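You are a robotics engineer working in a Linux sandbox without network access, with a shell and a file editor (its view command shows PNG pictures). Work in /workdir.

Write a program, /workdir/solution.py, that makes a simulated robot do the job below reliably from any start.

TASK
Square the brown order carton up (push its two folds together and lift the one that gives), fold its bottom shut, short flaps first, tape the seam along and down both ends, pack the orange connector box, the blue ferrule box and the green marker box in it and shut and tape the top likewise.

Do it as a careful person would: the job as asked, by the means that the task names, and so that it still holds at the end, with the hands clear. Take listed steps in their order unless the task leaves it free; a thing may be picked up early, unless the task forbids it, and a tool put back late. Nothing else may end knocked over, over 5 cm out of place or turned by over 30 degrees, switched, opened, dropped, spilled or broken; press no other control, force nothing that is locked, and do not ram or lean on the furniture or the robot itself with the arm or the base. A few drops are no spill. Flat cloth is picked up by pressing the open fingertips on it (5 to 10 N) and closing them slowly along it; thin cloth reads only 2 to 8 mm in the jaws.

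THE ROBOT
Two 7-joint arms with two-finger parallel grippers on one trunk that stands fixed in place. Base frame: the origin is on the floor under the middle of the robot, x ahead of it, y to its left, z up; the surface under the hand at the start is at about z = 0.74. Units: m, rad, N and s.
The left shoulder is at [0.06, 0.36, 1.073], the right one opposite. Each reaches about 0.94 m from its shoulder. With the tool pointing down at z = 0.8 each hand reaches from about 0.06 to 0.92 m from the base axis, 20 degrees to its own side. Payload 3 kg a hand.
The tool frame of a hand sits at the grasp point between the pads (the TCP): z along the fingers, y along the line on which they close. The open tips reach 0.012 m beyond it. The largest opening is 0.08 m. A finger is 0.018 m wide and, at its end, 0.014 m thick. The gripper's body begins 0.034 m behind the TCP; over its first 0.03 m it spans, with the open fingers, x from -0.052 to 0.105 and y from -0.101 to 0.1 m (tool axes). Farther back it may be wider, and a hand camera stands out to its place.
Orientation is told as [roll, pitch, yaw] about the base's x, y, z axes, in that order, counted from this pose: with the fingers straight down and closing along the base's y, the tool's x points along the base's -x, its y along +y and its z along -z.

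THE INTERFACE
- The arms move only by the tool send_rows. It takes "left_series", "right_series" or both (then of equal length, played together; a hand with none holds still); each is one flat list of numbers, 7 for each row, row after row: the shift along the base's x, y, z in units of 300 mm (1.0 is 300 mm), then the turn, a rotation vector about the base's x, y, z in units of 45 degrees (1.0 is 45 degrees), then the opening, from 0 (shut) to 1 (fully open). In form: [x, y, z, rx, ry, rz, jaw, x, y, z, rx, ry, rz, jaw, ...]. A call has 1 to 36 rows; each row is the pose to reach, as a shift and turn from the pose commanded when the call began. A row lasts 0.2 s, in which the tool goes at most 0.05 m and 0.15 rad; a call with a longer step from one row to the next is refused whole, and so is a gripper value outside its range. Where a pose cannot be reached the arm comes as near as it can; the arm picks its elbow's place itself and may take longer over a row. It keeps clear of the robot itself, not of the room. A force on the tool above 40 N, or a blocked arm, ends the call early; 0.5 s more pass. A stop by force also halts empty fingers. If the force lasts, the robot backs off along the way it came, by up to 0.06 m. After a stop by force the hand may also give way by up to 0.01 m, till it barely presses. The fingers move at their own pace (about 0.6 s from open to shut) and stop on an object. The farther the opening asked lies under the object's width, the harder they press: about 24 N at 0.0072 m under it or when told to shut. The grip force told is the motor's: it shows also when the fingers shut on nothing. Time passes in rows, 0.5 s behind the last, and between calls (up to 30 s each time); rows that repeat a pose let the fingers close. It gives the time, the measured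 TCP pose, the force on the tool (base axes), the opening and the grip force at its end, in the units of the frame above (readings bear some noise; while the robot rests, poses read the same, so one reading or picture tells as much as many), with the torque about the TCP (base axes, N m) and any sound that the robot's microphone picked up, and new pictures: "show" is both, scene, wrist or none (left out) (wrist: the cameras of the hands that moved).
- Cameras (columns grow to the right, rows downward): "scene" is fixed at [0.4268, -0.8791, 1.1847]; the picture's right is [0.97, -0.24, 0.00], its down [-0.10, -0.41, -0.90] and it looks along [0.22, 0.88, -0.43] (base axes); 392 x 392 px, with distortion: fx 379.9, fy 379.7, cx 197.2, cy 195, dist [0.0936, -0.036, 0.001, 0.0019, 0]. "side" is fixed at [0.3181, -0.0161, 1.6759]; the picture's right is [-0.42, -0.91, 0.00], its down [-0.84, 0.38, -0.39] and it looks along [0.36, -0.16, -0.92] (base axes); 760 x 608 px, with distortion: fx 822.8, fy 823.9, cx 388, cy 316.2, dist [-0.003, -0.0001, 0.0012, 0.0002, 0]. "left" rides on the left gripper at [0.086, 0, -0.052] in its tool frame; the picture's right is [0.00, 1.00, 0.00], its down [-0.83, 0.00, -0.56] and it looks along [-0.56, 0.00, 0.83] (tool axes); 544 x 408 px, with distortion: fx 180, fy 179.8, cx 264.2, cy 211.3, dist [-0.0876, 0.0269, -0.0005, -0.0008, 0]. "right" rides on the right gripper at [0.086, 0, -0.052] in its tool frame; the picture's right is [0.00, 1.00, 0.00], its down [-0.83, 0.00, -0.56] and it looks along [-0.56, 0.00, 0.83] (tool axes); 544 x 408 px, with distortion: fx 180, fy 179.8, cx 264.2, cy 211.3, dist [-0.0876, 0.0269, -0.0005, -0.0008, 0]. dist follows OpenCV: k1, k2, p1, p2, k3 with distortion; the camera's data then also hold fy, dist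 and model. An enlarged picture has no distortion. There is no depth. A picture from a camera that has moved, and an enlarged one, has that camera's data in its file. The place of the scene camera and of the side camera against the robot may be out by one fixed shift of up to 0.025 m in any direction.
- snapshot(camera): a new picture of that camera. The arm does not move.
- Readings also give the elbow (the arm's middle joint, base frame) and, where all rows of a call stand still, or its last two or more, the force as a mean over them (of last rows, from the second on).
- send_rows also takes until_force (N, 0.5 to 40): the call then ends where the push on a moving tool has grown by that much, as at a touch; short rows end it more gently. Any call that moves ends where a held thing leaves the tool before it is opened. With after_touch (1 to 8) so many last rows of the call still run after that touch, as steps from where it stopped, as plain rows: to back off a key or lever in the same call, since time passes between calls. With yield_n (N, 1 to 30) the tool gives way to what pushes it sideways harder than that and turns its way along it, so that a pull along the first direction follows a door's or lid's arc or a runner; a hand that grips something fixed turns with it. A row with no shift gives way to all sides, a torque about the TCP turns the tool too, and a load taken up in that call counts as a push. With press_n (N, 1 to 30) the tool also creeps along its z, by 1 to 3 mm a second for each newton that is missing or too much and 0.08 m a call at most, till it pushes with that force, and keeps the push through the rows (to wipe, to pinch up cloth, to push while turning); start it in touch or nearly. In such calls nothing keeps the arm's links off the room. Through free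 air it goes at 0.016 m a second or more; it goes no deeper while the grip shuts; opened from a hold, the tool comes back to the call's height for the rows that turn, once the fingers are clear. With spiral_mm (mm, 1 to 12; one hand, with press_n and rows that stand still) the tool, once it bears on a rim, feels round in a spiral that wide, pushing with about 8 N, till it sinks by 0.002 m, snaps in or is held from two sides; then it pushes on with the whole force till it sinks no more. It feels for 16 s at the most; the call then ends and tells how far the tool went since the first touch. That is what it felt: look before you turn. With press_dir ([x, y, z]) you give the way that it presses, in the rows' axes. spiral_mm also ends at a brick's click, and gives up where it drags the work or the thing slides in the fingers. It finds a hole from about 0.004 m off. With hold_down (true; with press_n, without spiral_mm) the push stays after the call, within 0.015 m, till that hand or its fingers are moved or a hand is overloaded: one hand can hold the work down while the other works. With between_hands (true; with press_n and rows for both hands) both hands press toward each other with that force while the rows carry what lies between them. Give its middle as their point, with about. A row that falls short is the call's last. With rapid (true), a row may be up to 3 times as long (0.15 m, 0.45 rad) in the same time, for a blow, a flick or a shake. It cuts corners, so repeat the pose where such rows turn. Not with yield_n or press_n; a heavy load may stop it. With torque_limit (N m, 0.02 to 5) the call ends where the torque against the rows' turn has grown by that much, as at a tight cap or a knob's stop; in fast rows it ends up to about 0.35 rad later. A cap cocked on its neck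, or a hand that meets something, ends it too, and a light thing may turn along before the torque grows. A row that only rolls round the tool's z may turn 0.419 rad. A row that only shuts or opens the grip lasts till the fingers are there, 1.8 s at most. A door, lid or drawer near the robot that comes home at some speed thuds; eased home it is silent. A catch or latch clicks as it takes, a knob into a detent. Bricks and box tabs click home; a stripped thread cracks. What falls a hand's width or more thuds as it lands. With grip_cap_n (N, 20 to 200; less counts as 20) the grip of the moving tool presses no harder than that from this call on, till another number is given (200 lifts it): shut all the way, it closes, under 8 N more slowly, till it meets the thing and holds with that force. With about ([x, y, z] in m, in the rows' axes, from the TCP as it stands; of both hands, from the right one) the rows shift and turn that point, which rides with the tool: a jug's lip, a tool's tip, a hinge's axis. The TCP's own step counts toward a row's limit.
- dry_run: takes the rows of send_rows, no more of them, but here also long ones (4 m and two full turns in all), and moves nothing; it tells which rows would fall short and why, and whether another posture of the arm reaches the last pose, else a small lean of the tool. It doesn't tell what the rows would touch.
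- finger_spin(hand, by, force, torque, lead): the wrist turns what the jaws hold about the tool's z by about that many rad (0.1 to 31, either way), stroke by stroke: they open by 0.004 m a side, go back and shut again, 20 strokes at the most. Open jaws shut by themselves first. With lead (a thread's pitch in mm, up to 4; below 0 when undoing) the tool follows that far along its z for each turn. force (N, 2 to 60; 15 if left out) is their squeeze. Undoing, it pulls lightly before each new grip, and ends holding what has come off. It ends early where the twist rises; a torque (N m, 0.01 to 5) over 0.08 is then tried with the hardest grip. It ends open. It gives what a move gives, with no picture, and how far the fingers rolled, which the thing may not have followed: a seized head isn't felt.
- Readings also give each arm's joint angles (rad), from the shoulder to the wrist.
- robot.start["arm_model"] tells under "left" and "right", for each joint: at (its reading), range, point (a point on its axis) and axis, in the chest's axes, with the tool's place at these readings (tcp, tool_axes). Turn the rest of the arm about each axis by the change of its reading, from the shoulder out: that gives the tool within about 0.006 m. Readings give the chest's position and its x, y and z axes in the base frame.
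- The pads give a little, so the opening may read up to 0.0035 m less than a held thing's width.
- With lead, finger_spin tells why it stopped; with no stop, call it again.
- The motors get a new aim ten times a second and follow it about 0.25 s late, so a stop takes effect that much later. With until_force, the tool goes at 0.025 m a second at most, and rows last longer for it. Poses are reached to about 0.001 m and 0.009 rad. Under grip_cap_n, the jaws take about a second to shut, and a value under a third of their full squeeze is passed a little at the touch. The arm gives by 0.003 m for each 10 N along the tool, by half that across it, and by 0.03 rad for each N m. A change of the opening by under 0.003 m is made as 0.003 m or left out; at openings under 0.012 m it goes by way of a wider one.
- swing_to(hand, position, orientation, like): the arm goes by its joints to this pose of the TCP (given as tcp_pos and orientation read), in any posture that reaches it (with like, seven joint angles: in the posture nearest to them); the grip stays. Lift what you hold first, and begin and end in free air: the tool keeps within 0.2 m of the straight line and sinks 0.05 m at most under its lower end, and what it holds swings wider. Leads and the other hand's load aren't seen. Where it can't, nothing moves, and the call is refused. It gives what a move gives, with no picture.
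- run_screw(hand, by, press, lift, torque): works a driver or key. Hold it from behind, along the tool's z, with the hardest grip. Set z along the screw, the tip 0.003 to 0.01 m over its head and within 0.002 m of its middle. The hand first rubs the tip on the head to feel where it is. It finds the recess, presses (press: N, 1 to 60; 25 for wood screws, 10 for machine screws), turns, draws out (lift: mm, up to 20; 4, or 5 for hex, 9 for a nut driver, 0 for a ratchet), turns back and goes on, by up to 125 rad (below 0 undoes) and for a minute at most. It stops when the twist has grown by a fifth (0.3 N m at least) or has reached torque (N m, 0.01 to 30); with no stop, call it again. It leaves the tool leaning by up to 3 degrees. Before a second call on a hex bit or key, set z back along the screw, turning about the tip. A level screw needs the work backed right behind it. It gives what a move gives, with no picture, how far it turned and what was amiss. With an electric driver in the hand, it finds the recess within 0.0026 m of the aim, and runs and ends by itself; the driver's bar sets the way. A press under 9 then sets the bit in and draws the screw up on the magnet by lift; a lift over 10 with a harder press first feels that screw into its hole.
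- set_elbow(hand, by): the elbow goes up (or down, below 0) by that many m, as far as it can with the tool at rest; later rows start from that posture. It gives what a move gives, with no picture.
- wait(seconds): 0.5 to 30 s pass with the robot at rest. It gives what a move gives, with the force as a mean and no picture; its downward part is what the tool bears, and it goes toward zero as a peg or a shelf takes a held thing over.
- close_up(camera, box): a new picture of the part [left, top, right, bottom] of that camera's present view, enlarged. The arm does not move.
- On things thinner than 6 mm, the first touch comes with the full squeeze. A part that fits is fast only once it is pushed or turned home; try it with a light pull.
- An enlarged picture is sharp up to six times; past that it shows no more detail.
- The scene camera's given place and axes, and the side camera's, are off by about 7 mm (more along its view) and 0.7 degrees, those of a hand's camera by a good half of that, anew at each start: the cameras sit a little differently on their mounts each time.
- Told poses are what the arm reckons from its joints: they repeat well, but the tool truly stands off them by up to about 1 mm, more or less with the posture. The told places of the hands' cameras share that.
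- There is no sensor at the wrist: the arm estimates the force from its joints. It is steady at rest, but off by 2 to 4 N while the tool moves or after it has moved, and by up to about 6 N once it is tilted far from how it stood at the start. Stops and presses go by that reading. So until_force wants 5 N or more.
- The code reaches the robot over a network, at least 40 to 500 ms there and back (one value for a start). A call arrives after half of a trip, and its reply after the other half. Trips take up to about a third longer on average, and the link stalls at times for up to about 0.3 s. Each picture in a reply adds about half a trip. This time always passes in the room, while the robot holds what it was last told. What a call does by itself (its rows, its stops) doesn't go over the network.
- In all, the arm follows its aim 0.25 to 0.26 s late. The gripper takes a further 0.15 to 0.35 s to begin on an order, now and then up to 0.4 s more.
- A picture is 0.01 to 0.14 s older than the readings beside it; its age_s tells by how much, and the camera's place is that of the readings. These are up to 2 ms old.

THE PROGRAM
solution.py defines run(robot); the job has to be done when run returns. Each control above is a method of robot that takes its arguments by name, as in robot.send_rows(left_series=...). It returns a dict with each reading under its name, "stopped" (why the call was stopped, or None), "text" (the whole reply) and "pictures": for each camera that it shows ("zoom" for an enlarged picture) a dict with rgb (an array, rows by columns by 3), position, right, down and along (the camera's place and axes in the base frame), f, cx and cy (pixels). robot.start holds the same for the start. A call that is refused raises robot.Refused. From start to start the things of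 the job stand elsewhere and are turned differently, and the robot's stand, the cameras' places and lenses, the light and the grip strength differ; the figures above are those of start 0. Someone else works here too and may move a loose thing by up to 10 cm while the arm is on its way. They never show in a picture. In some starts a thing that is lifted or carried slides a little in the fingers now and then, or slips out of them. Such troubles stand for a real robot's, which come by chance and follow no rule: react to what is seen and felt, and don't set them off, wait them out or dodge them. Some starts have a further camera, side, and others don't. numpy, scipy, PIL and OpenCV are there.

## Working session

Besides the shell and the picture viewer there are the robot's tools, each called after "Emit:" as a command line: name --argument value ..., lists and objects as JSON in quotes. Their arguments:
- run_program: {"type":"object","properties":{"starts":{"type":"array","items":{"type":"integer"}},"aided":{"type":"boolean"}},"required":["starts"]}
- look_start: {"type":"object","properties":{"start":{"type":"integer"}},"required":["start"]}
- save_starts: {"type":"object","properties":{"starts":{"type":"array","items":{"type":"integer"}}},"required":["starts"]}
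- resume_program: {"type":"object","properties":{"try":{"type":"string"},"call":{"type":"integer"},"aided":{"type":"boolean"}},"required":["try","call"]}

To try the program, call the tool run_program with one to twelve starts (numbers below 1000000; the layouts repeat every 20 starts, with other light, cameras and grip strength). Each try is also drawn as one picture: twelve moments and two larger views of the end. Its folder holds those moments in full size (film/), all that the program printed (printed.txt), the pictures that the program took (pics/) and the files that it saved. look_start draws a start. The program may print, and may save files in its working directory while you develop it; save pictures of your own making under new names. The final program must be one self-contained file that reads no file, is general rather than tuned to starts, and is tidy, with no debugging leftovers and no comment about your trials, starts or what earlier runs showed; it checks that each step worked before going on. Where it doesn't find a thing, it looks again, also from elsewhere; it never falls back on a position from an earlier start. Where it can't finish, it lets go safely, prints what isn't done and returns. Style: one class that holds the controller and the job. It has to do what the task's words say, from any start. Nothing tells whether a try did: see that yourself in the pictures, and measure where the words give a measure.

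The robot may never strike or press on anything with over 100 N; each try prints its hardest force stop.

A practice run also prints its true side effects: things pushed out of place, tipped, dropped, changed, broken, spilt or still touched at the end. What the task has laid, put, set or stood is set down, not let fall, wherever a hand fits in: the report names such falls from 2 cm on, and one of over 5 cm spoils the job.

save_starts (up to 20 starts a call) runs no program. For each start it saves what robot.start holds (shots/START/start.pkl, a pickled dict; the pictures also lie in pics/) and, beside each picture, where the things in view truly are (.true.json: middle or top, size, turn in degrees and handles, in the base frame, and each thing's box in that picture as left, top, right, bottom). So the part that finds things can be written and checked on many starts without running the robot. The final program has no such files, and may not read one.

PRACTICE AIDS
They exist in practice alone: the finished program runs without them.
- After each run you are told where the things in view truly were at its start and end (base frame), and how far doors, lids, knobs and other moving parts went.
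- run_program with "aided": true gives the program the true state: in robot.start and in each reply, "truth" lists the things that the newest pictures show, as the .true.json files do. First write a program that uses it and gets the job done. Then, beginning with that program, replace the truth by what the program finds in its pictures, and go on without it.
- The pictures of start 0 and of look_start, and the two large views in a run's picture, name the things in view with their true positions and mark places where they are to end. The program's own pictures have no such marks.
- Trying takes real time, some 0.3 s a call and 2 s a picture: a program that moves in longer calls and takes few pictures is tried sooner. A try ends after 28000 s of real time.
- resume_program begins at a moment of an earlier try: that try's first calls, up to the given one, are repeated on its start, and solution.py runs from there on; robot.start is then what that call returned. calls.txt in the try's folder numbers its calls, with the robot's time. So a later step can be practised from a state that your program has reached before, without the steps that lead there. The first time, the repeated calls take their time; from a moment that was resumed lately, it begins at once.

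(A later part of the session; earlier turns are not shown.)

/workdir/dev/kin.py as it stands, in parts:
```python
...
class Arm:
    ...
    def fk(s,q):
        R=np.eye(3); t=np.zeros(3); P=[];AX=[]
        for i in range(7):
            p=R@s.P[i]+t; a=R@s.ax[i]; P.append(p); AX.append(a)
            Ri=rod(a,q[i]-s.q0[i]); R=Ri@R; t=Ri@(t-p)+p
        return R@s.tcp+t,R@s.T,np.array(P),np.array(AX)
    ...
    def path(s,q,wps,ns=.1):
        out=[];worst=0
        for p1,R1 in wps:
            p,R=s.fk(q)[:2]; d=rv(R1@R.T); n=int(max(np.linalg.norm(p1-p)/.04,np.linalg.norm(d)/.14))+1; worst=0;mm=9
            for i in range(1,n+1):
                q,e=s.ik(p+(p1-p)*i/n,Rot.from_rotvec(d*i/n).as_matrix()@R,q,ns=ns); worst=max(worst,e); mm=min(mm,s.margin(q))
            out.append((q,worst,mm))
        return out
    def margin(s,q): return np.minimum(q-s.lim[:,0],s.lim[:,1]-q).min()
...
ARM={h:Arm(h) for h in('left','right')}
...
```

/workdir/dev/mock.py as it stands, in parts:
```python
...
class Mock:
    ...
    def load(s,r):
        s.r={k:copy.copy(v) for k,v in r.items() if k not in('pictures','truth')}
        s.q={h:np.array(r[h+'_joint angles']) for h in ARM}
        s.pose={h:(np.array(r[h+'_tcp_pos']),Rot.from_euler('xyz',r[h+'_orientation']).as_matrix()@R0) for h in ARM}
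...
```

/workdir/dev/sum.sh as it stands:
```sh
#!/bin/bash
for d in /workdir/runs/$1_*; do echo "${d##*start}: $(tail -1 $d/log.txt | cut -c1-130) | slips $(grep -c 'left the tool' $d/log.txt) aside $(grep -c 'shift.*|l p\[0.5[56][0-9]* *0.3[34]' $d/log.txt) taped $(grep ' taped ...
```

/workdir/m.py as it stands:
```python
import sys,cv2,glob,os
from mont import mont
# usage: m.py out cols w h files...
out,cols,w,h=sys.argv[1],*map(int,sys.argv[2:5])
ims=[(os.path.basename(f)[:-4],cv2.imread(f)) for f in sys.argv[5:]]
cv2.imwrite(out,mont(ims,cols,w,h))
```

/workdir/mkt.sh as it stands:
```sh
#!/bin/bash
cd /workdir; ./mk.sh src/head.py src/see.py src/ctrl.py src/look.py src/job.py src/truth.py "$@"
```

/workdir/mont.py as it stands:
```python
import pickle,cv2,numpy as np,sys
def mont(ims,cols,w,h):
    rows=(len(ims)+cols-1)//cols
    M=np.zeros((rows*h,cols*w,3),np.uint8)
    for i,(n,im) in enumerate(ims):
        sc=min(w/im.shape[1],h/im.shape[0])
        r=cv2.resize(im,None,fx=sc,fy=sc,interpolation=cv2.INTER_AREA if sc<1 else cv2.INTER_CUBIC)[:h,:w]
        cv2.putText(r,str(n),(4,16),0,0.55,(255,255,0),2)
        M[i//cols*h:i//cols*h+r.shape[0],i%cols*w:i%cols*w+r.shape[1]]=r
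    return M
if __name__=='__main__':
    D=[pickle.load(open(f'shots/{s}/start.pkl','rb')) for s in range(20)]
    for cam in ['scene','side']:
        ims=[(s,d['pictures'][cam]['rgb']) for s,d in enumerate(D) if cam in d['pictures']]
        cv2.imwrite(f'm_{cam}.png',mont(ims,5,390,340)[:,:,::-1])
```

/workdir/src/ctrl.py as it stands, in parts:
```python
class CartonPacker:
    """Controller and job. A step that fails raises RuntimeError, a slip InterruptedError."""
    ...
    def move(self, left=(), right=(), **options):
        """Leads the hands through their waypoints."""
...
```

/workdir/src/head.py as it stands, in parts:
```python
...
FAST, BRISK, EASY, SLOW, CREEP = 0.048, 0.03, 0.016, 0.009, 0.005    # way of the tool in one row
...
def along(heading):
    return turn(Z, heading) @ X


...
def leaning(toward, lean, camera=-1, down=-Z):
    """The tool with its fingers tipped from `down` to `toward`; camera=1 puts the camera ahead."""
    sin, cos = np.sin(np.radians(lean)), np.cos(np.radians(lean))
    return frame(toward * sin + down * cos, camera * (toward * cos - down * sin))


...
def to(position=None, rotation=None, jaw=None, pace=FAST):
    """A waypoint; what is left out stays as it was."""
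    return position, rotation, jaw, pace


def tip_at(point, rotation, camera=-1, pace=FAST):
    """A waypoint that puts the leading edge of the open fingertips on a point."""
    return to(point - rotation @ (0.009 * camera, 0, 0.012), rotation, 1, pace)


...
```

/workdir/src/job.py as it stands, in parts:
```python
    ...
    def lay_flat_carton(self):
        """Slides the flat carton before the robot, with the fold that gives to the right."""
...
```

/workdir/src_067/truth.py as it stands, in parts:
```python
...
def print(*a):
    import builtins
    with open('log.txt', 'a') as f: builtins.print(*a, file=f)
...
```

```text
truly, at the end (base frame, m): brown order carton middle [0.485, 0.203, 0.792], turned 12.0 degrees; orange connector box middle [0.504, 0.118, 0.763], turned -78.0 degrees; brown order carton inside top [0.502, 0.123, 0.748], turned 12.0 degrees; blue ferrule box middle [0.572, 0.135, 0.765], turned 101.0 degrees; green marker box middle [0.429, 0.104, 0.763], turned -78.0 degrees; brown order carton left top flap middle [0.436, 0.111, 0.839], turned to 89.8 degrees (shut 90.0, open 0.0); brown order carton front top flap middle [0.494, 0.163, 0.843], turned to 90.1 degrees (shut 90.0, open 0.0); brown order carton back top flap middle [0.517, 0.084, 0.843], turned to 90.1 degrees (shut 90.0, open 0.0); brown order carton left wall middle [0.396, 0.101, 0.792], turned to 87.6 degrees (shut 90.0, open 0.0); brown order carton back wall middle [0.526, 0.045, 0.792], turned to 92.4 degrees (shut 90.0, open 0.0); brown order carton right top flap middle [0.575, 0.137, 0.839], turned to 89.8 degrees (shut 90.0, open 0.0); brown order carton left bottom flap middle [0.436, 0.111, 0.745], turned to 89.7 degrees (shut 90.0, open 0.0); brown order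 carton front bottom flap middle [0.494, 0.164, 0.742], turned to 90.0 degrees (shut 90.0, open 0.0); brown order carton back bottom flap middle [0.517, 0.084, 0.742], turned to 90.0 degrees (shut 90.0, open 0.0); brown order carton right wall middle [0.615, 0.147, 0.792], turned to 87.6 degrees (shut 90.0, open 0.0)
truly, parts that move: brown order carton back top flap turns from 90 (shut) to 0 (open) degrees: 0 at the start, -44.3 to 90.3 on the way, 90.1 at the end; brown order carton back wall turns from 90 (shut) to 0 (open) degrees: 178 at the start, 90.2 to 178 on the way, 92.4 at the end; brown order carton front top flap turns from 90 (shut) to 0 (open) degrees: 0 at the start, -43.9 to 90.3 on the way, 90.1 at the end; brown order carton left top flap turns from 90 (shut) to 0 (open) degrees: 0 at the start, -42.7 to 103.2 on the way, 89.8 at the end; brown order carton back bottom flap turns from 90 (shut) to 0 (open) degrees: 0 at the start, -0.5 to 90.3 on the way, 90 at the end; brown order carton left wall turns from 90 (shut) to 0 (open) degrees: 2 at the start, 2 to 89.8 on the way, 87.6 at the end; brown order carton left bottom flap turns from 90 (shut) to 0 (open) degrees: 0 at the start, 0 to 166.8 on the way, 89.7 at the end; brown order carton front bottom flap turns from 90 (shut) to 0 (open) degrees: 0 at the start, -0.4 to 90.3 on the way, 90 at the end

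start 149: the program ran to its end; ended at 737 s after 294 calls; force stops 0; side effects: none; picture: runs/071_start149/film.png
truly, at the start (base frame, m): brown order carton middle [0.442, -0.21, 0.742], turned -63.0 degrees; orange connector box middle [0.319, 0.002, 0.76], turned 57.0 degrees; brown order carton inside top [0.402, -0.23, 0.823], turned -63.0 degrees; blue ferrule box middle [0.42, -0.011, 0.758], turned 67.0 degrees; green marker box middle [0.567, 0.02, 0.756], turned 128.0 degrees; blue tape gun middle [0.439, -0.593, 0.769], turned 17.0 degrees; brown order carton right bottom flap middle [0.45, -0.419, 0.745], turned to -0.0 degrees (shut 90.0, open 0.0); brown order carton back bottom flap middle [0.433, -0.394, 0.751], turned to 0.0 degrees (shut 90.0, open 0.0); brown order carton back wall middle [0.514, -0.352, 0.751], turned to 178.0 degrees (shut 90.0, open 0.0); brown order carton back top flap middle [0.596, -0.311, 0.751], turned to 0.0 degrees (shut 90.0, open 0.0); brown order carton left top flap middle [0.506, -0.143, 0.748], turned to 0.0 degrees (shut 90.0, open 0.0); brown order carton front top flap middle [0.523, -0.168, 0.742], turned to 0.0 degrees (shut 90.0, open 0.0); brown order carton front bottom flap middle [0.36, -0.251, 0.742], turned to 0.0 degrees (shut 90.0, open 0.0); brown order carton left wall middle [0.428, -0.183, 0.748], turned to 2.0 degrees (shut 90.0, open 0.0); brown order carton left bottom flap middle [0.35, -0.223, 0.748], turned to 0.0 degrees (shut 90.0, open 0.0); carton leaflet middle [0.777, -0.247, 0.873], turned -83.0 degrees
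truly, at the end (base frame, m): brown order carton middle [0.481, 0.205, 0.792], turned 12.0 degrees; orange connector box middle [0.502, 0.121, 0.763], turned -79.0 degrees; blue ferrule box middle [0.57, 0.137, 0.765], turned -79.0 degrees; green marker box middle [0.426, 0.106, 0.763], turned -78.0 degrees; brown order carton front top flap middle [0.489, 0.166, 0.843], turned to 90.1 degrees (shut 90.0, open 0.0); brown order carton left top flap middle [0.431, 0.113, 0.839], turned to 89.8 degrees (shut 90.0, open 0.0); brown order carton back top flap middle [0.512, 0.086, 0.843], turned to 90.1 degrees (shut 90.0, open 0.0); brown order carton left wall middle [0.391, 0.103, 0.792], turned to 87.6 degrees (shut 90.0, open 0.0); brown order carton back wall middle [0.521, 0.047, 0.792], turned to 92.4 degrees (shut 90.0, open 0.0); brown order carton left bottom flap middle [0.431, 0.113, 0.745], turned to 89.7 degrees (shut 90.0, open 0.0); brown order carton front bottom flap middle [0.489, 0.166, 0.742], turned to 90.0 degrees (shut 90.0, open 0.0); brown order carton back bottom flap middle [0.512, 0.087, 0.742], turned to 90.0 degrees (shut 90.0, open 0.0)
truly, parts that move: brown order carton right bottom flap turns from 90 (shut) to 0 (open) degrees: -0 at the start, -0 to 163.4 on the way, 89.8 at the end; brown order carton back bottom flap turns from 90 (shut) to 0 (open) degrees: 0 at the start, -0.2 to 90.3 on the way, 90 at the end; brown order carton back wall turns from 90 (shut) to 0 (open) degrees: 178 at the start, 89.8 to 178 on the way, 92.4 at the end; brown order carton back top flap turns from 90 (shut) to 0 (open) degrees: 0 at the start, -44.3 to 90.3 on the way, 90.1 at the end; brown order carton left top flap turns from 90 (shut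) to 0 (open) degrees: 0 at the start, -85.1 to 102.9 on the way, 89.8 at the end; brown order carton front top flap turns from 90 (shut) to 0 (open) degrees: 0 at the start, -44.3 to 90.3 on the way, 90.1 at the end; brown order carton front bottom flap turns from 90 (shut) to 0 (open) degrees: 0 at the start, 0 to 90.3 on the way, 90 at the end; brown order carton left wall turns from 90 (shut) to 0 (open) degrees: 2 at the start, 2 to 90.2 on the way, 87.6 at the end

start 150: the program ran to its end; ended at 675 s after 275 calls; force stops 2, the hardest at 40 N; side effects: none; picture: runs/071_start150/film.png
truly, at the start (base frame, m): brown order carton middle [0.425, -0.161, 0.742], turned 8.0 degrees; orange connector box middle [0.448, 0.199, 0.76], turned 109.0 degrees; brown order carton inside top [0.431, -0.205, 0.823], turned 8.0 degrees; blue ferrule box middle [0.418, 0.071, 0.758], turned -64.0 degrees; green marker box middle [0.62, 0.143, 0.756], turned -21.0 degrees; brown order carton back bottom flap middle [0.596, -0.23, 0.751], turned to 0.0 degrees (shut 90.0, open 0.0); brown order carton front bottom flap middle [0.437, -0.251, 0.742], turned to 0.0 degrees (shut 90.0, open 0.0); brown order carton left bottom flap middle [0.407, -0.252, 0.748], turned to 0.0 degrees (shut 90.0, open 0.0); brown order carton right bottom flap middle [0.625, -0.222, 0.745], turned to -0.0 degrees (shut 90.0, open 0.0); brown order carton back wall middle [0.583, -0.139, 0.751], turned to 178.0 degrees (shut 90.0, open 0.0); brown order carton left wall middle [0.395, -0.165, 0.748], turned to 2.0 degrees (shut 90.0, open 0.0); blue tape gun middle [0.417, -0.598, 0.769], turned 2.0 degrees; brown order carton back top flap middle [0.571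, -0.049, 0.751], turned to 0.0 degrees (shut 90.0, open 0.0); brown order carton right top flap middle [0.601, -0.048, 0.745], turned to -0.0 degrees (shut 90.0, open 0.0); brown order carton front top flap middle [0.412, -0.07, 0.742], turned to 0.0 degrees (shut 90.0, open 0.0); brown order carton left top flap middle [0.383, -0.078, 0.748], turned to 0.0 degrees (shut 90.0, open 0.0)
truly, at the end (base frame, m): brown order carton middle [0.524, 0.043, 0.871], turned 15.0 degrees; orange connector box middle [0.72, 0.323, 0.76], turned 90.0 degrees; brown order carton inside top [0.503, 0.122, 0.916], turned 15.0 degrees; blue ferrule box middle [0.639, 0.321, 0.758], turned -90.0 degrees; green marker box middle [0.799, 0.321, 0.756], turned -90.0 degrees; blue tape gun middle [0.502, -0.249, 0.769], turned 27.0 degrees; brown order carton back bottom flap middle [0.493, 0.162, 0.922], turned to 90.2 degrees (shut 90.0, open 0.0); brown order carton back wall middle [0.483, 0.202, 0.871], turned to 90.5 degrees (shut 90.0, open 0.0); brown order carton left bottom flap middle [0.435, 0.104, 0.918], turned to 90.0 degrees (shut 90.0, open 0.0); brown order carton right bottom flap middle [0.572, 0.141, 0.918], turned to 90.0 degrees (shut 90.0, open 0.0); brown order carton front bottom flap middle [0.513, 0.082, 0.922], turned to 90.3 degrees (shut 90.0, open 0.0); brown order carton left wall middle [0.395, 0.093, 0.871], turned to 89.5 degrees (shut 90.0, open 0.0); brown order carton back top flap middle [0.483, 0.201, 0.78], turned to 0.5 degrees (shut 90.0, open 0.0); brown order carton front top flap middle [0.524, 0.044, 0.78], turned to 1.3 degrees (shut 90.0, open 0.0); brown order carton left top flap middle [0.395, 0.093, 0.784], turned to 0.3 degrees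 (shut 90.0, open 0.0); carton leaflet middle [0.857, -0.126, 0.873], turned -85.0 degrees
truly, parts that move: brown order carton back bottom flap turns from 90 (shut) to 0 (open) degrees: 0 at the start, -0.2 to 90.4 on the way, 90.2 at the end; brown order carton front bottom flap turns from 90 (shut) to 0 (open) degrees: 0 at the start, -0.2 to 90.4 on the way, 90.3 at the end; brown order carton left bottom flap turns from 90 (shut) to 0 (open) degrees: 0 at the start, 0 to 163.5 on the way, 90 at the end; brown order carton right bottom flap turns from 90 (shut) to 0 (open) degrees: -0 at the start, -0.1 to 167.5 on the way, 90 at the end; brown order carton back wall turns from 90 (shut) to 0 (open) degrees: 178 at the start, 88.3 to 178 on the way, 90.5 at the end; brown order carton left wall turns from 90 (shut) to 0 (open) degrees: 2 at the start, 2 to 91.7 on the way, 89.5 at the end; brown order carton back top flap turns from 90 (shut) to 0 (open) degrees: 0 at the start, -1.4 to 2.2 on the way, 0.5 at the end; brown order carton right top flap turns from 90 (shut) to 0 (open) degrees: -0 at the start, -0 to -0 on the way, -0 at the end

start 151: the program ran to its end; ended at 800 s after 289 calls; force stops 0; side effects: none; picture: runs/071_start151/film.png
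truly, at the start (base frame, m): brown order carton middle [0.416, -0.167, 0.742], turned -93.0 degrees; orange connector box middle [0.448, 0.034, 0.76], turned 50.0 degrees; brown order carton inside top [0.371, -0.165, 0.823], turned -93.0 degrees; blue ferrule box middle [0.587, 0.017, 0.758], turned -14.0 degrees; green marker box middle [0.337, 0.065, 0.756], turned -82.0 degrees; brown order carton back top flap middle [0.498, -0.332, 0.751], turned to 0.0 degrees (shut 90.0, open 0.0); brown order carton back wall middle [0.407, -0.327, 0.751], turned to 178.0 degrees (shut 90.0, open 0.0); brown order carton front top flap middle [0.507, -0.172, 0.742], turned to 0.0 degrees (shut 90.0, open 0.0); brown order carton left top flap middle [0.504, -0.142, 0.748], turned to 0.0 degrees (shut 90.0, open 0.0); brown order carton left wall middle [0.417, -0.137, 0.748], turned to 2.0 degrees (shut 90.0, open 0.0); brown order carton back bottom flap middle [0.316, -0.322, 0.751], turned to 0.0 degrees (shut 90.0, open 0.0); brown order carton front bottom flap middle [0.324, -0.163, 0.742], turned to 0.0 degrees (shut 90.0, open 0.0); brown order carton left bottom flap middle [0.33, -0.133, 0.748], turned to 0.0 degrees (shut 90.0, open 0.0); blue tape gun middle [0.612, -0.598, 0.769], turned 36.0 degrees
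truly, at the end (base frame, m): brown order carton middle [0.485, 0.203, 0.792], turned 12.0 degrees; orange connector box middle [0.504, 0.118, 0.763], turned -78.0 degrees; blue ferrule box middle [0.573, 0.134, 0.765], turned 102.0 degrees; green marker box middle [0.429, 0.101, 0.763], turned 102.0 degrees; brown order carton front top flap middle [0.494, 0.163, 0.843], turned to 90.1 degrees (shut 90.0, open 0.0); brown order carton left top flap middle [0.435, 0.111, 0.839], turned to 89.8 degrees (shut 90.0, open 0.0); brown order carton back top flap middle [0.517, 0.084, 0.843], turned to 90.0 degrees (shut 90.0, open 0.0); brown order carton left wall middle [0.396, 0.101, 0.792], turned to 87.6 degrees (shut 90.0, open 0.0); brown order carton back wall middle [0.525, 0.044, 0.792], turned to 92.4 degrees (shut 90.0, open 0.0); brown order carton left bottom flap middle [0.435, 0.111, 0.745], turned to 89.7 degrees (shut 90.0, open 0.0); brown order carton front bottom flap middle [0.494, 0.163, 0.742], turned to 90.0 degrees (shut 90.0, open 0.0); brown order carton back bottom flap middle [0.517, 0.084, 0.742], turned to 90.0 degrees (shut 90.0, open 0.0); brown order carton right wall middle [0.615, 0.147, 0.792], turned to 87.6 degrees (shut 90.0, open 0.0)
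truly, parts that move: brown order carton back top flap turns from 90 (shut) to 0 (open) degrees: 0 at the start, -44.4 to 90.3 on the way, 90 at the end; brown order carton back wall turns from 90 (shut) to 0 (open) degrees: 178 at the start, 90 to 178 on the way, 92.4 at the end; brown order carton front top flap turns from 90 (shut) to 0 (open) degrees: 0 at the start, -44.3 to 90.3 on the way, 90.1 at the end; brown order carton left top flap turns from 90 (shut) to 0 (open) degrees: 0 at the start, -42.7 to 103.9 on the way, 89.8 at the end; brown order carton left wall turns from 90 (shut) to 0 (open) degrees: 2 at the start, 2 to 90 on the way, 87.6 at the end; brown order carton back bottom flap turns from 90 (shut) to 0 (open) degrees: 0 at the start, -0.3 to 90.3 on the way, 90 at the end; brown order carton front bottom flap turns from 90 (shut) to 0 (open) degrees: 0 at the start, -0.6 to 90.3 on the way, 90 at the end; brown order carton left bottom flap turns from 90 (shut) to 0 (open) degrees: 0 at the start, 0 to 166.8 on the way, 89.7 at the end
```

```bash
cd /workdir && dev/sum.sh 071
```

```text
135: Stopped: stopped in row 10 (left hand): the force on the tool passed its limit at 40 N (the readings are from after the stop); the | slips 1 aside 0 taped 
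136: The carton is packed and taped. | slips 0 aside 0 taped TTFTT
137: Stopped: stopped in row 10 (left hand): the force on the tool passed its limit at 40 N (the readings are from after the stop); the | slips 0 aside 0 taped 
138: The carton is packed and taped. | slips 0 aside 0 taped TTTT
139: The carton is packed and taped. | slips 2 aside 0 taped TTTFFFT
140: The carton is packed and taped. | slips 0 aside 0 taped TTTFT
141: Stopped: stopped in row 2 (right hand): the force on the tool passed its limit at 40 N (the readings are from after the stop); the | slips 3 aside 2 taped TT
142: Stopped: the tape does not stick. Not done: tape the top. | slips 0 aside 0 taped TTTFFFFFF
143: The carton is packed and taped. | slips 1 aside 0 taped TTTT
149: The carton is packed and taped. | slips 0 aside 0 taped TTTT
150: Stopped: stopped in row 3 (right hand): the force on the tool passed its limit at 40 N (the readings are from after the stop); the | slips 3 aside 4 taped FFT
151: The carton is packed and taped. | slips 0 aside 0 taped TTTT
```

```bash
cd /workdir && for s in 135 137; do echo "== $s"; tail -6 runs/071_start$s/log.txt | cut -c1-330 | grep -v "^Stopped"; done; echo; for d in runs/067_* runs/071_*; do echo "${d##*start} $(grep -m2 'square_up<' $d/log.txt | sed 's/#[0-9]* t[0-9]* square_up<erect//; s/stopped.*//' | tr '\n' ' ' | sed 's/  */ /g; s/|r p[^]]*]//; s/p\[[^]]*\]//g' | cut -c1-150)"; done
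```

```text
== 135
#41 t63 lay_flat_carton<square_up |l p[0.471 0.175 0.812] w0.0 g29 M[-0.  -0.2 -0. ] |r p[ 0.469 -0.135  0.812] w0.0 g29 M[ 0.4 -0.2 -0. ] 
#42 t65 find_flat_carton<find_flat_carton |l p[0.47 0.19 0.97] |r p[ 0.47  -0.151  0.969] 
    V13 flat [0.471 0.018] -90.1 [0.471 0.018] -90
#45 t68 square_up<erect |l p[0.472 0.231 0.754] e[-0.  16.7 -0.4] |r p[ 0.471 -0.193  0.759] e[ -0.1 -17.4   0.1] stopped in row 10 (left hand): the force on the tool passed its limit at 40 N (the readings are from after the
#46 t72 retreat<let_go |l p[0.471 0.236 1.099] |r p[ 0.471 -0.199  1.101] 
== 137
#40 t80 find_flat_carton<find_flat_carton |l p[0.47  0.189 0.97 ] |r p[ 0.47 -0.15  0.97] 
    V12 flat [0.469 0.016] -90.2 [0.469 0.016] -90
#44 t87 square_up<erect |l p[0.47  0.217 0.754] e[ 0.4  5.5 -0.6] F[-1. 15.  0.] |r p[ 0.468 -0.183  0.758] e[-0.2 -5.3 -0.2] F[  1. -15.   0.] 
#45 t90 square_up<erect |l p[0.47  0.217 0.754] e[-0.1 -3.  -6.6] |r p[ 0.468 -0.172  0.818] e[  -1.3 -142.7  -93.1] stopped in row 10 (left hand): the force on the tool passed its limit at 40 N (the readings are from after the
#46 t94 retreat<let_go |l p[0.469 0.221 1.1  ] |r p[ 0.468 -0.177  1.1  ] 

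113  |l  e[-0.2 5.9 -0.7] F[-1. 16. 0.]  e[ 0.6 -5.2 -0.8] F[ 0. -17. -1.] |l  e[-0.5 2.3 0. ] F[-2. 6. -1.] |r  e[ 1.3 -0.4 5.9] F[-0. -6. 13.] 
124  |l  e[ 0.5 5.6 -0.6] F[-0. 16. 0.]  e[ 0.5 -4.9 -0.1] F[ 2. -15. -1.] |l  e[ 0.3 2.5 -0.7] F[-2. 6. -4.] |r  e[ 1.9 -0.2 6.2] F[ 1. -5. 15.] 
125  |l  e[-0.1 5.1 -0.1] F[ 0. 13. 1.]  e[ 0.6 -5.1 0.4] F[ -2. -15. 0.] |l  e[0.1 1.9 0.9] F[-1. 5. -2.] |r  e[ 1.1 -0.5 6.1] F[-0. -6. 13.] 
126  |l  e[0.4 5.2 0.1] F[ 1. 14. 1.]  e[-0.1 -5.7 -0.2] F[ -0. -15. 3.] |l  e[0.8 1.7 0.6] |r  e[ 1.2 -0.4 5.2] F[-0. -4. 13.] 
127  |l  e[ 0.4 5.3 -0.4] F[ 0. 12. 3.]  e[-0.7 -4.8 -0.4] F[ 2. -14. 2.] |l  e[ 0.5 2.3 -1.1] F[ 2. 6. -0.] |r  e[0.3 0.2 6.3] F[-1. -6. 16.] 
128  |l  e[-0.3 5.4 0.2] F[ 0. 15. 1.]  e[ 0.6 -5.2 -0.2] F[ 0. -16. 0.] |l  e[-0.6 2.3 0.1] F[ 1. 7. -4.] |r  e[1.5 0.2 6.2] F[-1. -6. 15.] 
129  |l  e[-0.2 5.6 -0.8] F[ 1. 16. 3.]  e[ 0. -5.2 -0.9] F[ 0. -17. 2.] |l  e[-0.1 2.7 -0.1] F[0. 7. 1.] |r  e[1.1 0.2 6.3] F[ 1. -7. 15.] 
130  |l  e[0.1 5.1 0.7] F[-2. 15. 0.]  e[ 0.3 -5.7 -0.8] F[ 1. -14. 1.] |l  e[0. 1.9 1. ] F[-1. 6. -0.] |r  e[ 1.1 -0.9 6.5] F[-0. -6. 15.] 
131  |l  e[ 1.1 5.6 -0.2] F[ 0. 15. 2.]  e[ 0.2 -5. -0.7] F[ -1. -12. 2.] |l  e[ 0.7 2.6 -0.4] F[ 1. 6. -1.] |r  e[ 0.8 -0. 6.2] F[-2. -5. 17.] 
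132  |l  e[0.4 5.7 0.3] F[ 0. 14. -1.]  e[-0.2 -5.1 -1.1] F[ -0. -14. 0.] |l  e[0.9 2.2 0.2] F[-1. 8. -2.] |r  e[ 1.5 -0.1 5.9] F[-1. -6. 16.] 
133  |l  e[-0.1 5.3 -0.9] F[ 0. 10. 0.]  e[ 0.4 -5.3 -1. ] F[ -0. -14. -0.] |l  e[ 0.2 2.3 -0.4] F[ 0. 5. -1.] |r  e[ 1.3 -0.5 6.4] F[-3. -6. 17.] 
134  |l  e[ 0.2 5.8 -0.1] F[-2. 14. 2.]  e[ 0.5 -5.1 -0.2] F[ -2. -16. 0.] |l  e[ 0.1 2.6 -0.2] F[-1. 5. -0.] |r  e[ 1.2 -0.3 5.9] F[-0. -8. 15.] 
135  |l  e[-0. 16.7 -0.4]  e[ -0.1 -17.4 0.1] 
136  |l  e[0.7 4.7 0.2] F[ 1. 14. 2.]  e[ 0.8 -5.7 -0.8] F[ 0. -15. 1.] |l  e[ 0.8 1.7 -0.1] F[-0. 6. -2.] |r  e[ 1.7 -0.6 6.8] F[-0. -5. 15.] 
137  |l  e[ 0.4 5.5 -0.6] F[-1. 15. 0.]  e[-0.2 -5.3 -0.2] F[ 1. -15. 0.] |l  e[-0.1 -3. -6.6] |r  e[ -1.3 -142.7 -93.1] 
138  |l  e[ 0.2 5.3 -0.6] F[ 1. 13. -0.]  e[ 0. -5.8 -0.3] F[ 0. -14. 1.] |l  e[0.3 2.3 0.4] F[ 3. 9. -3.] |r  e[ 1.3 -0.8 6.2] F[-3. -6. 15.] 
139  |l  e[-0.1 5.4 0.6] F[ 0. 14. 2.]  e[ 0.5 -5.6 -1.3] F[ -1. -18. 0.] |l  e[-0.1 2.2 0.8] F[-1. 6. -1.] |r  e[ 0.9 -0.1 6.7] F[ 0. -7. 16.] 
140  |l  e[ 1. 5.5 -0.4] F[-0. 15. -1.]  e[ 0.2 -5.7 -0.8] F[ 1. -15. 1.] |l  e[ 0.6 2.1 -0.1] F[-1. 5. -3.] |r  e[ 2. -1.8 5.8] F[ 3. -7. 14.] 
141  |l  e[ 0. 6.1 -0.8] F[ 0. 17. 0.]  e[ 0.6 -5.9 -0.6] F[ 0. -15. 2.] |l  e[ 0.3 2.9 -0.7] F[-2. 7. -2.] |r  e[ 1.7 -0.6 5.5] F[-2. -6. 14.] 
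142  |l  e[ 0.7 6. -0.5] F[-1. 16. 1.]  e[ 0.5 -5.2 -0.4] F[ 1. -17. 0.] |l  e[1.4 2.5 0.1] F[-1. 7. -3.] |r  e[ 1.1 -0.5 6.2] F[ 1. -7. 17.] 
143  |l  e[ 0.6 5.7 -0.7] F[ 2. 13. 2.]  e[-0.1 -5.3 -0.6] F[ -0. -15. -1.] |l  e[ 0.3 2.5 -0.2] F[ 0. 5. -1.] |r  e[ 1.3 -0.8 5.6] F[-0. -5. 12.] 
149  |l  e[ 0.4 5.4 -1. ] F[ 0. 18. 0.]  e[ 0.9 -5.7 -0.4] F[ -2. -17. -0.] |l  e[ 0.3 2.5 -1. ] F[ 1. 7. -1.] |r  e[1.6 0.7 5.9] F[-1. -5. 12.] 
150  |l  e[0.2 4.7 0.6] F[ 0. 13. 0.]  e[ 0. -5.4 -0.1] F[ -0. -13. -2.] |l  e[0.7 1.7 0.7] F[ 2. 8. -0.] |r  e[ 0.7 -0.5 6.3] F[-1. -7. 14.] 
151  |l  e[0.1 4.5 0.6] F[-2. 16. 0.]  e[-0.1 -5.9 -0.3] F[ 1. -16. 0.] |l  e[0.2 1.3 0.6] F[-2. 5. -2.] |r  e[ 0.3 -0.9 6.6] F[-0. -6. 16.] 
```

```bash
cd /workdir && f() { sed 's/<tape_near_half//; s/<gun_is_home//; s/ M\[[^]]*\]//; s/; the commanded.*//; s/(the readings.*//; s/  */ /g; s/\] \(-\?[0-9]*\) \[.*/] \1/' | cut -c1-190; }; echo == 141; tail -42 runs/071_start141/log.txt | grep -v "flaps\|overlook\|^Stopped" | f
```

```text
== 141
 V54 gun side wrong face [ 0.616 -0.059] -83
#248 t598 take_gun |l p[ 0.626 -0.001 0.816] 
#249 t601 take_gun |l p[ 0.626 -0.002 0.761] 
#250 t602 grip_gun<take_gun |l p[ 0.626 -0.001 0.761] w22.1 g24 
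#251 t605 gun_is_home |l p[ 0.5 -0.26 0.791] w22.1 g24 
#252 t611 pass_gun |l p[ 0.465 -0.191 1.048] w22.1 g24 
#253 t612 pass_gun |l p[ 0.47 -0.18 1.08] w22.1 g24 
#254 t617 pass_gun |r p[ 0.47 -0.193 1.113] e[ 0.2 -13.1 0.2] heard: thud stopped in row 22 (left hand): the held thing left the tool
#255 t621 minding_gun<__exit__ |l p[0.451 0.28 1.08 ] |r p[ 0.451 -0.28 1.08 ] 
 V55 gun side edge, handle up [ 0.491 -0.234] -159
#257 t623 gun_is_home |l p[0.45 0.28 1.08] 
#258 t628 over_gun |r p[ 0.54 -0.22 1.103] 
#259 t630 over_gun |r p[ 0.562 -0.206 1.11 ] 
#261 t636 seek<find_gun |r p[ 0.457 -0.228 1.08 ] 
#262 t637 seek<find_gun |r p[ 0.431 -0.234 1.08 ] 
 V57 gun side edge, handle up [ 0.491 -0.234] -158
#264 t643 over_gun<take_gun |r p[ 0.536 -0.211 1.103] 
#265 t644 over_gun<take_gun |r p[ 0.562 -0.206 1.109] 
#267 t650 seek<find_gun |r p[ 0.458 -0.228 1.08 ] 
#268 t652 seek<find_gun |r p[ 0.432 -0.234 1.08 ] 
 V59 gun side edge, handle up [ 0.491 -0.234] -158
#270 t657 take_gun |r p[ 0.536 -0.21 1.011] 
#271 t659 take_gun |r p[ 0.562 -0.205 0.994] 
#272 t662 take_gun |r p[ 0.562 -0.206 0.939] 
#273 t663 grip_gun<take_gun |r p[ 0.562 -0.206 0.939] w34.1 g24 
#274 t665 gun_is_home |r p[ 0.5 -0.261 0.969] w33.8 g24 
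#275 t669 lay_gun_down |r p[ 0.392 -0.382 0.93 ] F[-1. 0. -5.] w34.1 g25 
#276 t671 lay_gun_down |r p[ 0.364 -0.413 0.921] w35.3 g24 
#277 t672 lay_gun_down |r p[ 0.364 -0.413 0.894] e[-0.4 -0.7 1.7] w37.7 g24 
#278 t675 lay_gun_down |r p[ 0.364 -0.504 0.967] 
#279 t677 over_gun |r p[ 0.364 -0.26 1.109] 
 V60 gun side right face [ 0.366 -0.318] 88
#281 t681 over_gun |r p[ 0.382 -0.355 0.937] 
 V61 gun side right face [ 0.364 -0.315] 88
#283 t683 over_gun<take_gun |r p[ 0.379 -0.353 0.937] 
 V62 gun side right face [ 0.364 -0.315] 88
#285 t685 take_gun |r p[ 0.38 -0.352 0.822] 
#286 t688 take_gun |r p[ 0.379 -0.352 0.767] 
#287 t690 grip_gun<take_gun |r p[ 0.379 -0.352 0.767] w22.1 g24 
#288 t691 gun_is_home |r p[ 0.38 -0.352 0.798] stopped in row 2 (right hand): the force on the tool passed its limit at 40 N 
#289 t695 retreat<let_go |l p[0.45 0.279 1.12 ] |r p[ 0.379 -0.352 1.1 ] 
```

```bash
cd /workdir && f() { sed 's/<tape_near_half//; s/<gun_is_home//; s/ M\[[^]]*\]//; s/; the commanded.*//; s/(the readings.*//; s/  */ /g; s/\] \(-\?[0-9]*\) \[.*/] \1/' | cut -c1-170; }; python - <<'E'
import pickle
for run,i in (('071_start141',288),('071_start135',45)):
    n,r=pickle.load(open(f'runs/{run}/rep/{i}.pkl','rb')); print(run,i,[l for l in r['text'].split('\n') if not l.startswith('chest') and 'elbow' not in l and 'orient' not in l])
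E
echo == 150; grep -n "left the tool\|passed its limit\|gun side\|taped" runs/071_start150/log.txt | f | awk '!/gun side right face \[ 0.41[0-9] -0.59/' | tail -22; tail -7 runs/071_start150/log.txt | f | grep -v ^Stopped
```

```text
071_start141 288 ['t: 691.2', 'left_tcp_pos: [0.4503, 0.2797, 1.0797]', 'left_contact_force: [-0.5, 0.0, 0.1]', 'left_moment: [-0.19, 0.03, 0.06]', 'left_grip_width: 0.0799', 'left_grasp_force: 0.1', 'left_joint angles: [0.321, -0.471, -0.108, 2.524, -0.063, 1.082, 0.248]', 'right_tcp_pos: [0.3796, -0.3516, 0.798]', 'right_contact_force: [-2.0, 0.7, 0.4]', 'right_moment: [-0.15, 0.06, 0.03]', 'right_grip_width: 0.0053', 'right_grasp_force: 1.9', 'right_joint angles: [0.155, 0.099, -0.101, 2.95, 0.094, 0.093, -1.583]', "right joints allow a turn about the tool's z of: [4.538, -2.967]", 'stops so far: 1, the hardest at 40 N', 'stopped in row 2 (right hand): the force on the tool passed its limit at 40 N (the readings are from after the stop); the commanded pose is now the measured one']
071_start135 45 ['t: 67.9', 'left_tcp_pos: [0.4716, 0.2306, 0.7539]', 'left_contact_force: [0.4, -0.9, 1.5]', 'left_moment: [0.05, -0.07, 0.2]', 'left_grip_width: 0.0796', 'left_grasp_force: 0.1', 'left_joint angles: [0.038, 0.435, 0.255, 2.585, 0.283, 0.099, -1.587]', 'right_tcp_pos: [0.4707, -0.1927, 0.7587]', 'right_contact_force: [-0.4, -1.2, 0.0]', 'right_moment: [0.26, 0.08, -0.02]', 'right_grip_width: 0.08', 'right_grasp_force: 0.1', 'right_joint angles: [0.311, 0.424, 0.117, 2.534, 0.545, 0.155, -1.686]', "left joints allow a turn about the tool's z of: [3.142, -4.363]", "right joints allow a turn about the tool's z of: [4.189, -3.316]", 'stops so far: 1, the hardest at 40 N', 'stopped in row 10 (left hand): the force on the tool passed its limit at 40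 N (the readings are from after the stop); the commanded pose is now the measured one']
== 150
76:#92 t214 bring_gun |r p[ 0.429 -0.143 1.018] e[ 11.3 -103.7 -126.8] w0.0 g20 heard: thud stopped in row 11 (right hand): the held thing left the tool
80: V22 gun side wrong face [ 0.483 -0.014] -1
91: V25 gun side wrong face [ 0.485 -0.016] -1
115: V28 taped False
126:#149 t352 bring_gun |r p[ 0.428 -0.118 1.042] e[ 7.8 -86.4 -102.8] w0.0 g19 heard: thud stopped in row 14 (right hand): the held thing left the tool
129: V32 gun side wrong face [0.512 0.008] 0
140: V35 gun side wrong face [0.515 0.007] -2
164: V38 taped False
197: V44 taped True
230:#260 t649 lay_gun_down<put_gun_back |r p[ 0.438 -0.236 0.908] e[ 59.2 378.8 110. ] w0.0 g17 stopped in row 12 (right hand): the held thing left the tool
233: V51 gun side right face [ 0.505 -0.235] 25
235: V52 gun side right face [ 0.504 -0.236] 25
237: V53 gun side right face [ 0.504 -0.236] 25
242:#274 t674 lay_gun_down |r p[ 0.468 -0.302 0.798] e[ 88.5 312.9 1.5] stopped in row 3 (right hand): the force on the tool passed its limit at 40 N 
243:#275 t675 retreat<let_go |l p[0.45 0.28 1.08] e[ 0.2 -0.1 -40. ] |r p[ 0.468 -0.302 0.799] e[ -0.2 -0.1 -301.4] stopped in row 1 (right hand): the force on the tool p
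244:Stopped: stopped in row 3 (right hand): the force on the tool passed its limit at 40 N 
#270 t667 take_gun |r p[ 0.477 -0.267 0.823] 
#271 t670 take_gun |r p[ 0.478 -0.266 0.767] 
#272 t672 grip_gun<take_gun |r p[ 0.478 -0.267 0.767] w21.8 g25 
#273 t673 gun_is_home |r p[ 0.477 -0.266 0.797] F[ 1. 0. -6.] w21.8 g25 
#274 t674 lay_gun_down |r p[ 0.468 -0.302 0.798] e[ 88.5 312.9 1.5] stopped in row 3 (right hand): the force on the tool passed its limit at 40 N 
#275 t675 retreat<let_go |l p[0.45 0.28 1.08] e[ 0.2 -0.1 -40. ] |r p[ 0.468 -0.302 0.799] e[ -0.2 -0.1 -301.4] stopped in row 1 (right hand): the force on the tool passe
```

```bash
cd /workdir && sed -n 1,40p dev/kin.py | cut -c1-220; grep -n "passed its limit" runs/058_start119/log.txt | head -1 | cut -c1-260
```

```text
import numpy as np, pickle, glob, sys
sys.path.insert(0,'/workdir/dev')
from scipy.spatial.transform import Rotation as Rot
exec(open('/workdir/dev/base.py').read().split('_print=print')[0])
S=pickle.load(open('/workdir/shots/18/start.pkl','rb'))
CH=np.array([0,0,1.073])
def rod(a,t):
    K=np.array([[0,-a[2],a[1]],[a[2],0,-a[0]],[-a[1],a[0],0]]); return np.eye(3)+np.sin(t)*K+(1-np.cos(t))*K@K
class Arm:
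    def __init__(s,h):
        m=S['arm_model'][h]; s.h=h
        s.q0=np.array(m['at']); s.lim=np.array(m['range']); s.P=np.array(m['point'])+CH; s.ax=np.array([unit(a) for a in m['axis']])
        s.tcp=np.array(m['tcp'])+CH; s.T=np.array(m['tool_axes']).T
    def fk(s,q):
        R=np.eye(3); t=np.zeros(3); P=[];AX=[]
        for i in range(7):
            p=R@s.P[i]+t; a=R@s.ax[i]; P.append(p); AX.append(a)
            Ri=rod(a,q[i]-s.q0[i]); R=Ri@R; t=Ri@(t-p)+p
        return R@s.tcp+t,R@s.T,np.array(P),np.array(AX)
    def ik(s,p,R,q,it=40,ns=0.):
        q=q.copy()
        for k in range(it):
            pp,RR,P,AX=s.fk(q); e=np.r_[p-pp,rv(R@RR.T)*.3]
            if np.abs(e).max()<2e-4 and k>1: break
            J=np.r_[np.cross(AX,pp-P).T,AX.T*.3]
            w=np.ones(7)
            for _ in range(3):
                Jw=J*w; Ji=Jw.T@np.linalg.inv(Jw@Jw.T+1e-4*np.eye(6)); dq=w*(Ji@e)
                if ns:
                    m=np.minimum(q-s.lim[:,0],s.lim[:,1]-q); g=np.sign(s.lim.mean(1)-q)*np.maximum(0,.5-m)
                    dq+=ns*w*((np.eye(7)-Ji@Jw)@g)
                bad=((q+dq<s.lim[:,0])|(q+dq>s.lim[:,1]))&(w>0)
                if not bad.any(): break
                w[bad]=0
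            q=np.clip(q+dq*min(1,.3/max(1e-9,np.abs(dq).max())),s.lim[:,0],s.lim[:,1])
        return q,np.linalg.norm(e)
    def path(s,q,wps,ns=.1):
        out=[];worst=0
        for p1,R1 in wps:
            p,R=s.fk(q)[:2]; d=rv(R1@R.T); n=int(max(np.linalg.norm(p1-p)/.04,np.linalg.norm(d)/.14))+1; worst=0;mm=9
140:#161 t380 spread_top<pack |l p[0.59  0.14  0.912] e[ 29.6   5.6 -80. ] |r p[0.337 0.085 0.914] e[-28.8  -6.2 -78.3] stopped in row 21 (right hand): the force on the tool passed its limit at 40 N (the readings are from after th
```

```bash
cd /workdir && cat > dev/t30.py <<'E'
import sys; sys.path.insert(0,'/workdir/dev')
from kin import *
print(ARM['left'].lim.T)
for run,i,h in (('071_start135',45,'left'),('071_start137',45,'left'),('071_start141',288,'right'),('071_start150',274,'right'),('071_start150',275,'right'),('058_start119',161,'right'),('071_start136',None,'left')):
    if i is None: continue
    n,r=pickle.load(open(f'runs/{run}/rep/{i}.pkl','rb')); q=np.array(r[h+'_joint angles']); p,R,P,AX=ARM[h].fk(q)
    J=np.r_[np.cross(AX,p-P).T,AX.T*.3]; print(run,i,h,q,'sv %.3f'%np.linalg.svd(J)[1][-1],'margin %.2f'%ARM[h].margin(q),'F',r[h+'_contact_force'],'M',r[h+'_moment'],r[h+'_grip_width'],r[h+'_grasp_force'],'t',r['t'])
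E
python dev/t30.py; sed -n 272,276p runs/071_start150/calls.txt; ls runs/071_start150/film | tail -2; python m.py v.png 2 520 420 runs/071_start150/film/11_* runs/071_start141/film/11_*
```

```text
[[-2.8623 -1.7279 -2.8623  0.1047 -2.8623 -0.576  -3.6477]
 [ 2.8623  1.7279  2.8623  3.0369  2.8623  3.1241  2.0769]]
071_start135 45 left [ 0.038  0.435  0.255  2.585  0.283  0.099 -1.587] sv 0.074 margin 0.45 F [0.4, -0.9, 1.5] M [0.05, -0.07, 0.2] 0.0796 0.1 t 67.9
071_start137 45 left [ 0.248  0.429  0.129  2.557  0.529  0.131 -1.731] sv 0.065 margin 0.48 F [-2.4, 4.4, 0.3] M [0.24, -0.06, 0.05] 0.0796 0.0 t 89.9
071_start141 288 right [ 0.155  0.099 -0.101  2.95   0.094  0.093 -1.583] sv 0.030 margin 0.09 F [-2.0, 0.7, 0.4] M [-0.15, 0.06, 0.03] 0.0053 1.9 t 691.2
071_start150 274 right [ 0.401  0.248 -0.211  2.663  0.229  0.241 -0.428] sv 0.066 margin 0.37 F [-1.1, 0.9, -2.2] M [-0.09, -0.1, -0.1] 0.024 0.0 t 674.4
071_start150 275 right [ 0.401  0.248 -0.211  2.665  0.229  0.241 -0.428] sv 0.066 margin 0.37 F [-0.6, 0.3, -0.9] M [-0.04, -0.02, -0.12] 0.04 0.0 t 675.3
058_start119 161 right [ 0.951  0.122  0.065  2.435 -0.75   0.415  1.463] sv 0.079 margin 0.60 F [2.5, 1.7, 2.4] M [-0.24, 0.13, -0.04] 0.0798 0.1 t 379.5
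272 672.1 s send_rows
273 673.2 s send_rows
274 674.4 s send_rows
275 675.3 s send_rows
10_551s.png
11_675s.png
```

View /workdir/v.png

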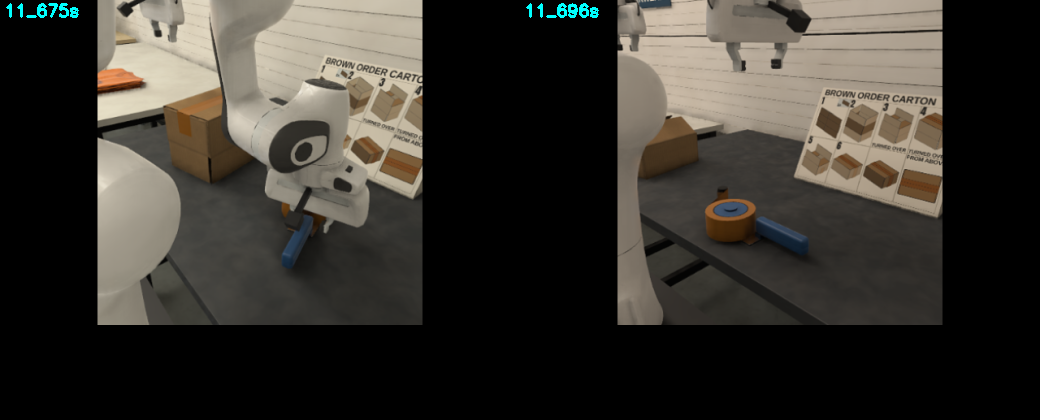

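```bash
cd /workdir && cat > dev/probe.py <<'E'

def _sq(s):
    s.lay_flat_carton()
    right = along(s.heading); floor = s.centre - right * 0.08
    stop = lambda place, height, lean, pace=FAST: tip_at(floor + right * place + Z * height, leaning(right, lean), pace=pace)
    fold = lambda place, height, lean, pace=FAST: tip_at(floor + right * place + Z * height, leaning(-right, lean), pace=pace)
    def go(*a, **k):
        try: s.move(*a, **k)
        except RuntimeError as e: print('  STOP', s.reading['left_joint angles'])
    for k in range(5):
        go([stop(-0.125, 0.06, 0), stop(-0.122, 0.015, 8), stop(-0.122, 0.0037, 8, CREEP), stop(-0.105, 0.0037, 8, 0.003)],
           [fold(0.285, 0.06, 0), fold(0.282, 0.015, 8), fold(0.282, 0.008, 8), fold(0.263, 0.008, 8)])
        go([stop(-0.122, 0.006, 8, SLOW), stop(-0.125, 0.06, 0)], [fold(0.282, 0.01, 8, SLOW), fold(0.285, 0.06, 0)])
    for h in (0.006, 0.0045, 0.0037, 0.003, 0.002, 0.001, 0.0, -0.001):
        go([stop(-0.13, h, 8, CREEP), to(), to(), to()]); print('  h', h, s.reading['left_contact_force'], s.reading['left_tcp_pos'])
    go([stop(-0.13, 0.06, 0)])
    raise RuntimeError('end')
CartonPacker.square_up = _sq
E
R="'071_start135',44" ./mkt.sh dev/probe.py && echo ok
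```

```text
ok
```

Emit:
resume_program --try "071_start135" --call 44

```text
start 135: the program ran to its end; ended at 109 s after 20 calls; force stops 0; side effects: none; picture: runs/072_start135/film.png
truly, at the start (base frame, m): brown order carton middle [0.52, -0.05, 0.742], turned -90.0 degrees; orange connector box middle [0.411, 0.201, 0.76], turned 65.0 degrees; brown order carton inside top [0.475, -0.05, 0.823], turned -90.0 degrees; blue ferrule box middle [0.586, 0.218, 0.758], turned 89.0 degrees; green marker box middle [0.705, 0.113, 0.756], turned 21.0 degrees; brown order carton back top flap middle [0.611, -0.21, 0.751], turned to 0.0 degrees (shut 90.0, open 0.0); brown order carton back wall middle [0.52, -0.21, 0.751], turned to 178.0 degrees (shut 90.0, open 0.0); brown order carton left wall middle [0.52, -0.02, 0.748], turned to 2.0 degrees (shut 90.0, open 0.0); blue tape gun middle [0.524, -0.466, 0.769], turned 10.0 degrees; brown order carton left top flap middle [0.607, -0.02, 0.748], turned to 0.0 degrees (shut 90.0, open 0.0); brown order carton left bottom flap middle [0.433, -0.02, 0.748], turned to 0.0 degrees (shut 90.0, open 0.0); carton leaflet middle [0.899, -0.13, 0.873], turned -90.0 degrees; brown order carton back bottom flap middle [0.429, -0.21, 0.751], turned to 0.0 degrees (shut 90.0, open 0.0); brown order carton right bottom flap middle [0.433, -0.24, 0.745], turned to -0.0 degrees (shut 90.0, open 0.0); brown order carton front top flap middle [0.611, -0.05, 0.742], turned to 0.0 degrees (shut 90.0, open 0.0); brown order carton front bottom flap middle [0.429, -0.05, 0.742], turned to 0.0 degrees (shut 90.0, open 0.0)
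truly, at the end (base frame, m): brown order carton middle [0.471, 0.099, 0.742], turned -90.0 degrees; orange connector box middle [0.641, 0.326, 0.76], turned 90.0 degrees; brown order carton inside top [0.426, 0.099, 0.823], turned -90.0 degrees; blue ferrule box middle [0.8, 0.325, 0.758], turned 90.0 degrees; green marker box middle [0.72, 0.325, 0.756], turned 90.0 degrees; brown order carton left wall middle [0.471, 0.129, 0.748], turned to 2.0 degrees (shut 90.0, open 0.0); brown order carton back wall middle [0.471, -0.061, 0.751], turned to 178.0 degrees (shut 90.0, open 0.0); brown order carton left top flap middle [0.558, 0.129, 0.748], turned to 0.0 degrees (shut 90.0, open 0.0); brown order carton left bottom flap middle [0.383, 0.129, 0.748], turned to 0.0 degrees (shut 90.0, open 0.0); brown order carton right top flap middle [0.558, -0.091, 0.745], turned to 0.0 degrees (shut 90.0, open 0.0); brown order carton back top flap middle [0.562, -0.061, 0.751], turned to 0.0 degrees (shut 90.0, open 0.0); brown order carton back bottom flap middle [0.379, -0.061, 0.751], turned to 0.0 degrees (shut 90.0, open 0.0); brown order carton front top flap middle [0.562, 0.099, 0.742], turned to 0.0 degrees (shut 90.0, open 0.0); brown order carton front bottom flap middle [0.379, 0.099, 0.742], turned to 0.0 degrees (shut 90.0, open 0.0); blue tape gun middle [0.524, -0.466, 0.769], turned 10.0 degrees
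truly, parts that move: brown order carton back top flap turns from 90 (shut) to 0 (open) degrees: 0 at the start, 0 to 0 on the way, 0 at the end; brown order carton back wall turns from 90 (shut) to 0 (open) degrees: 178 at the start, 178 to 178 on the way, 178 at the end; brown order carton left wall turns from 90 (shut) to 0 (open) degrees: 2 at the start, 2 to 2 on the way, 2 at the end; brown order carton left top flap turns from 90 (shut) to 0 (open) degrees: 0 at the start, 0 to 0 on the way, 0 at the end; brown order carton left bottom flap turns from 90 (shut) to 0 (open) degrees: 0 at the start, 0 to 0 on the way, 0 at the end; brown order carton back bottom flap turns from 90 (shut) to 0 (open) degrees: 0 at the start, 0 to 0 on the way, 0 at the end; brown order carton right bottom flap turns from 90 (shut) to 0 (open) degrees: -0 at the start, -0 to -0 on the way, 0 at the end; brown order carton front top flap turns from 90 (shut) to 0 (open) degrees: 0 at the start, 0 to 0 on the way, 0 at the end
```

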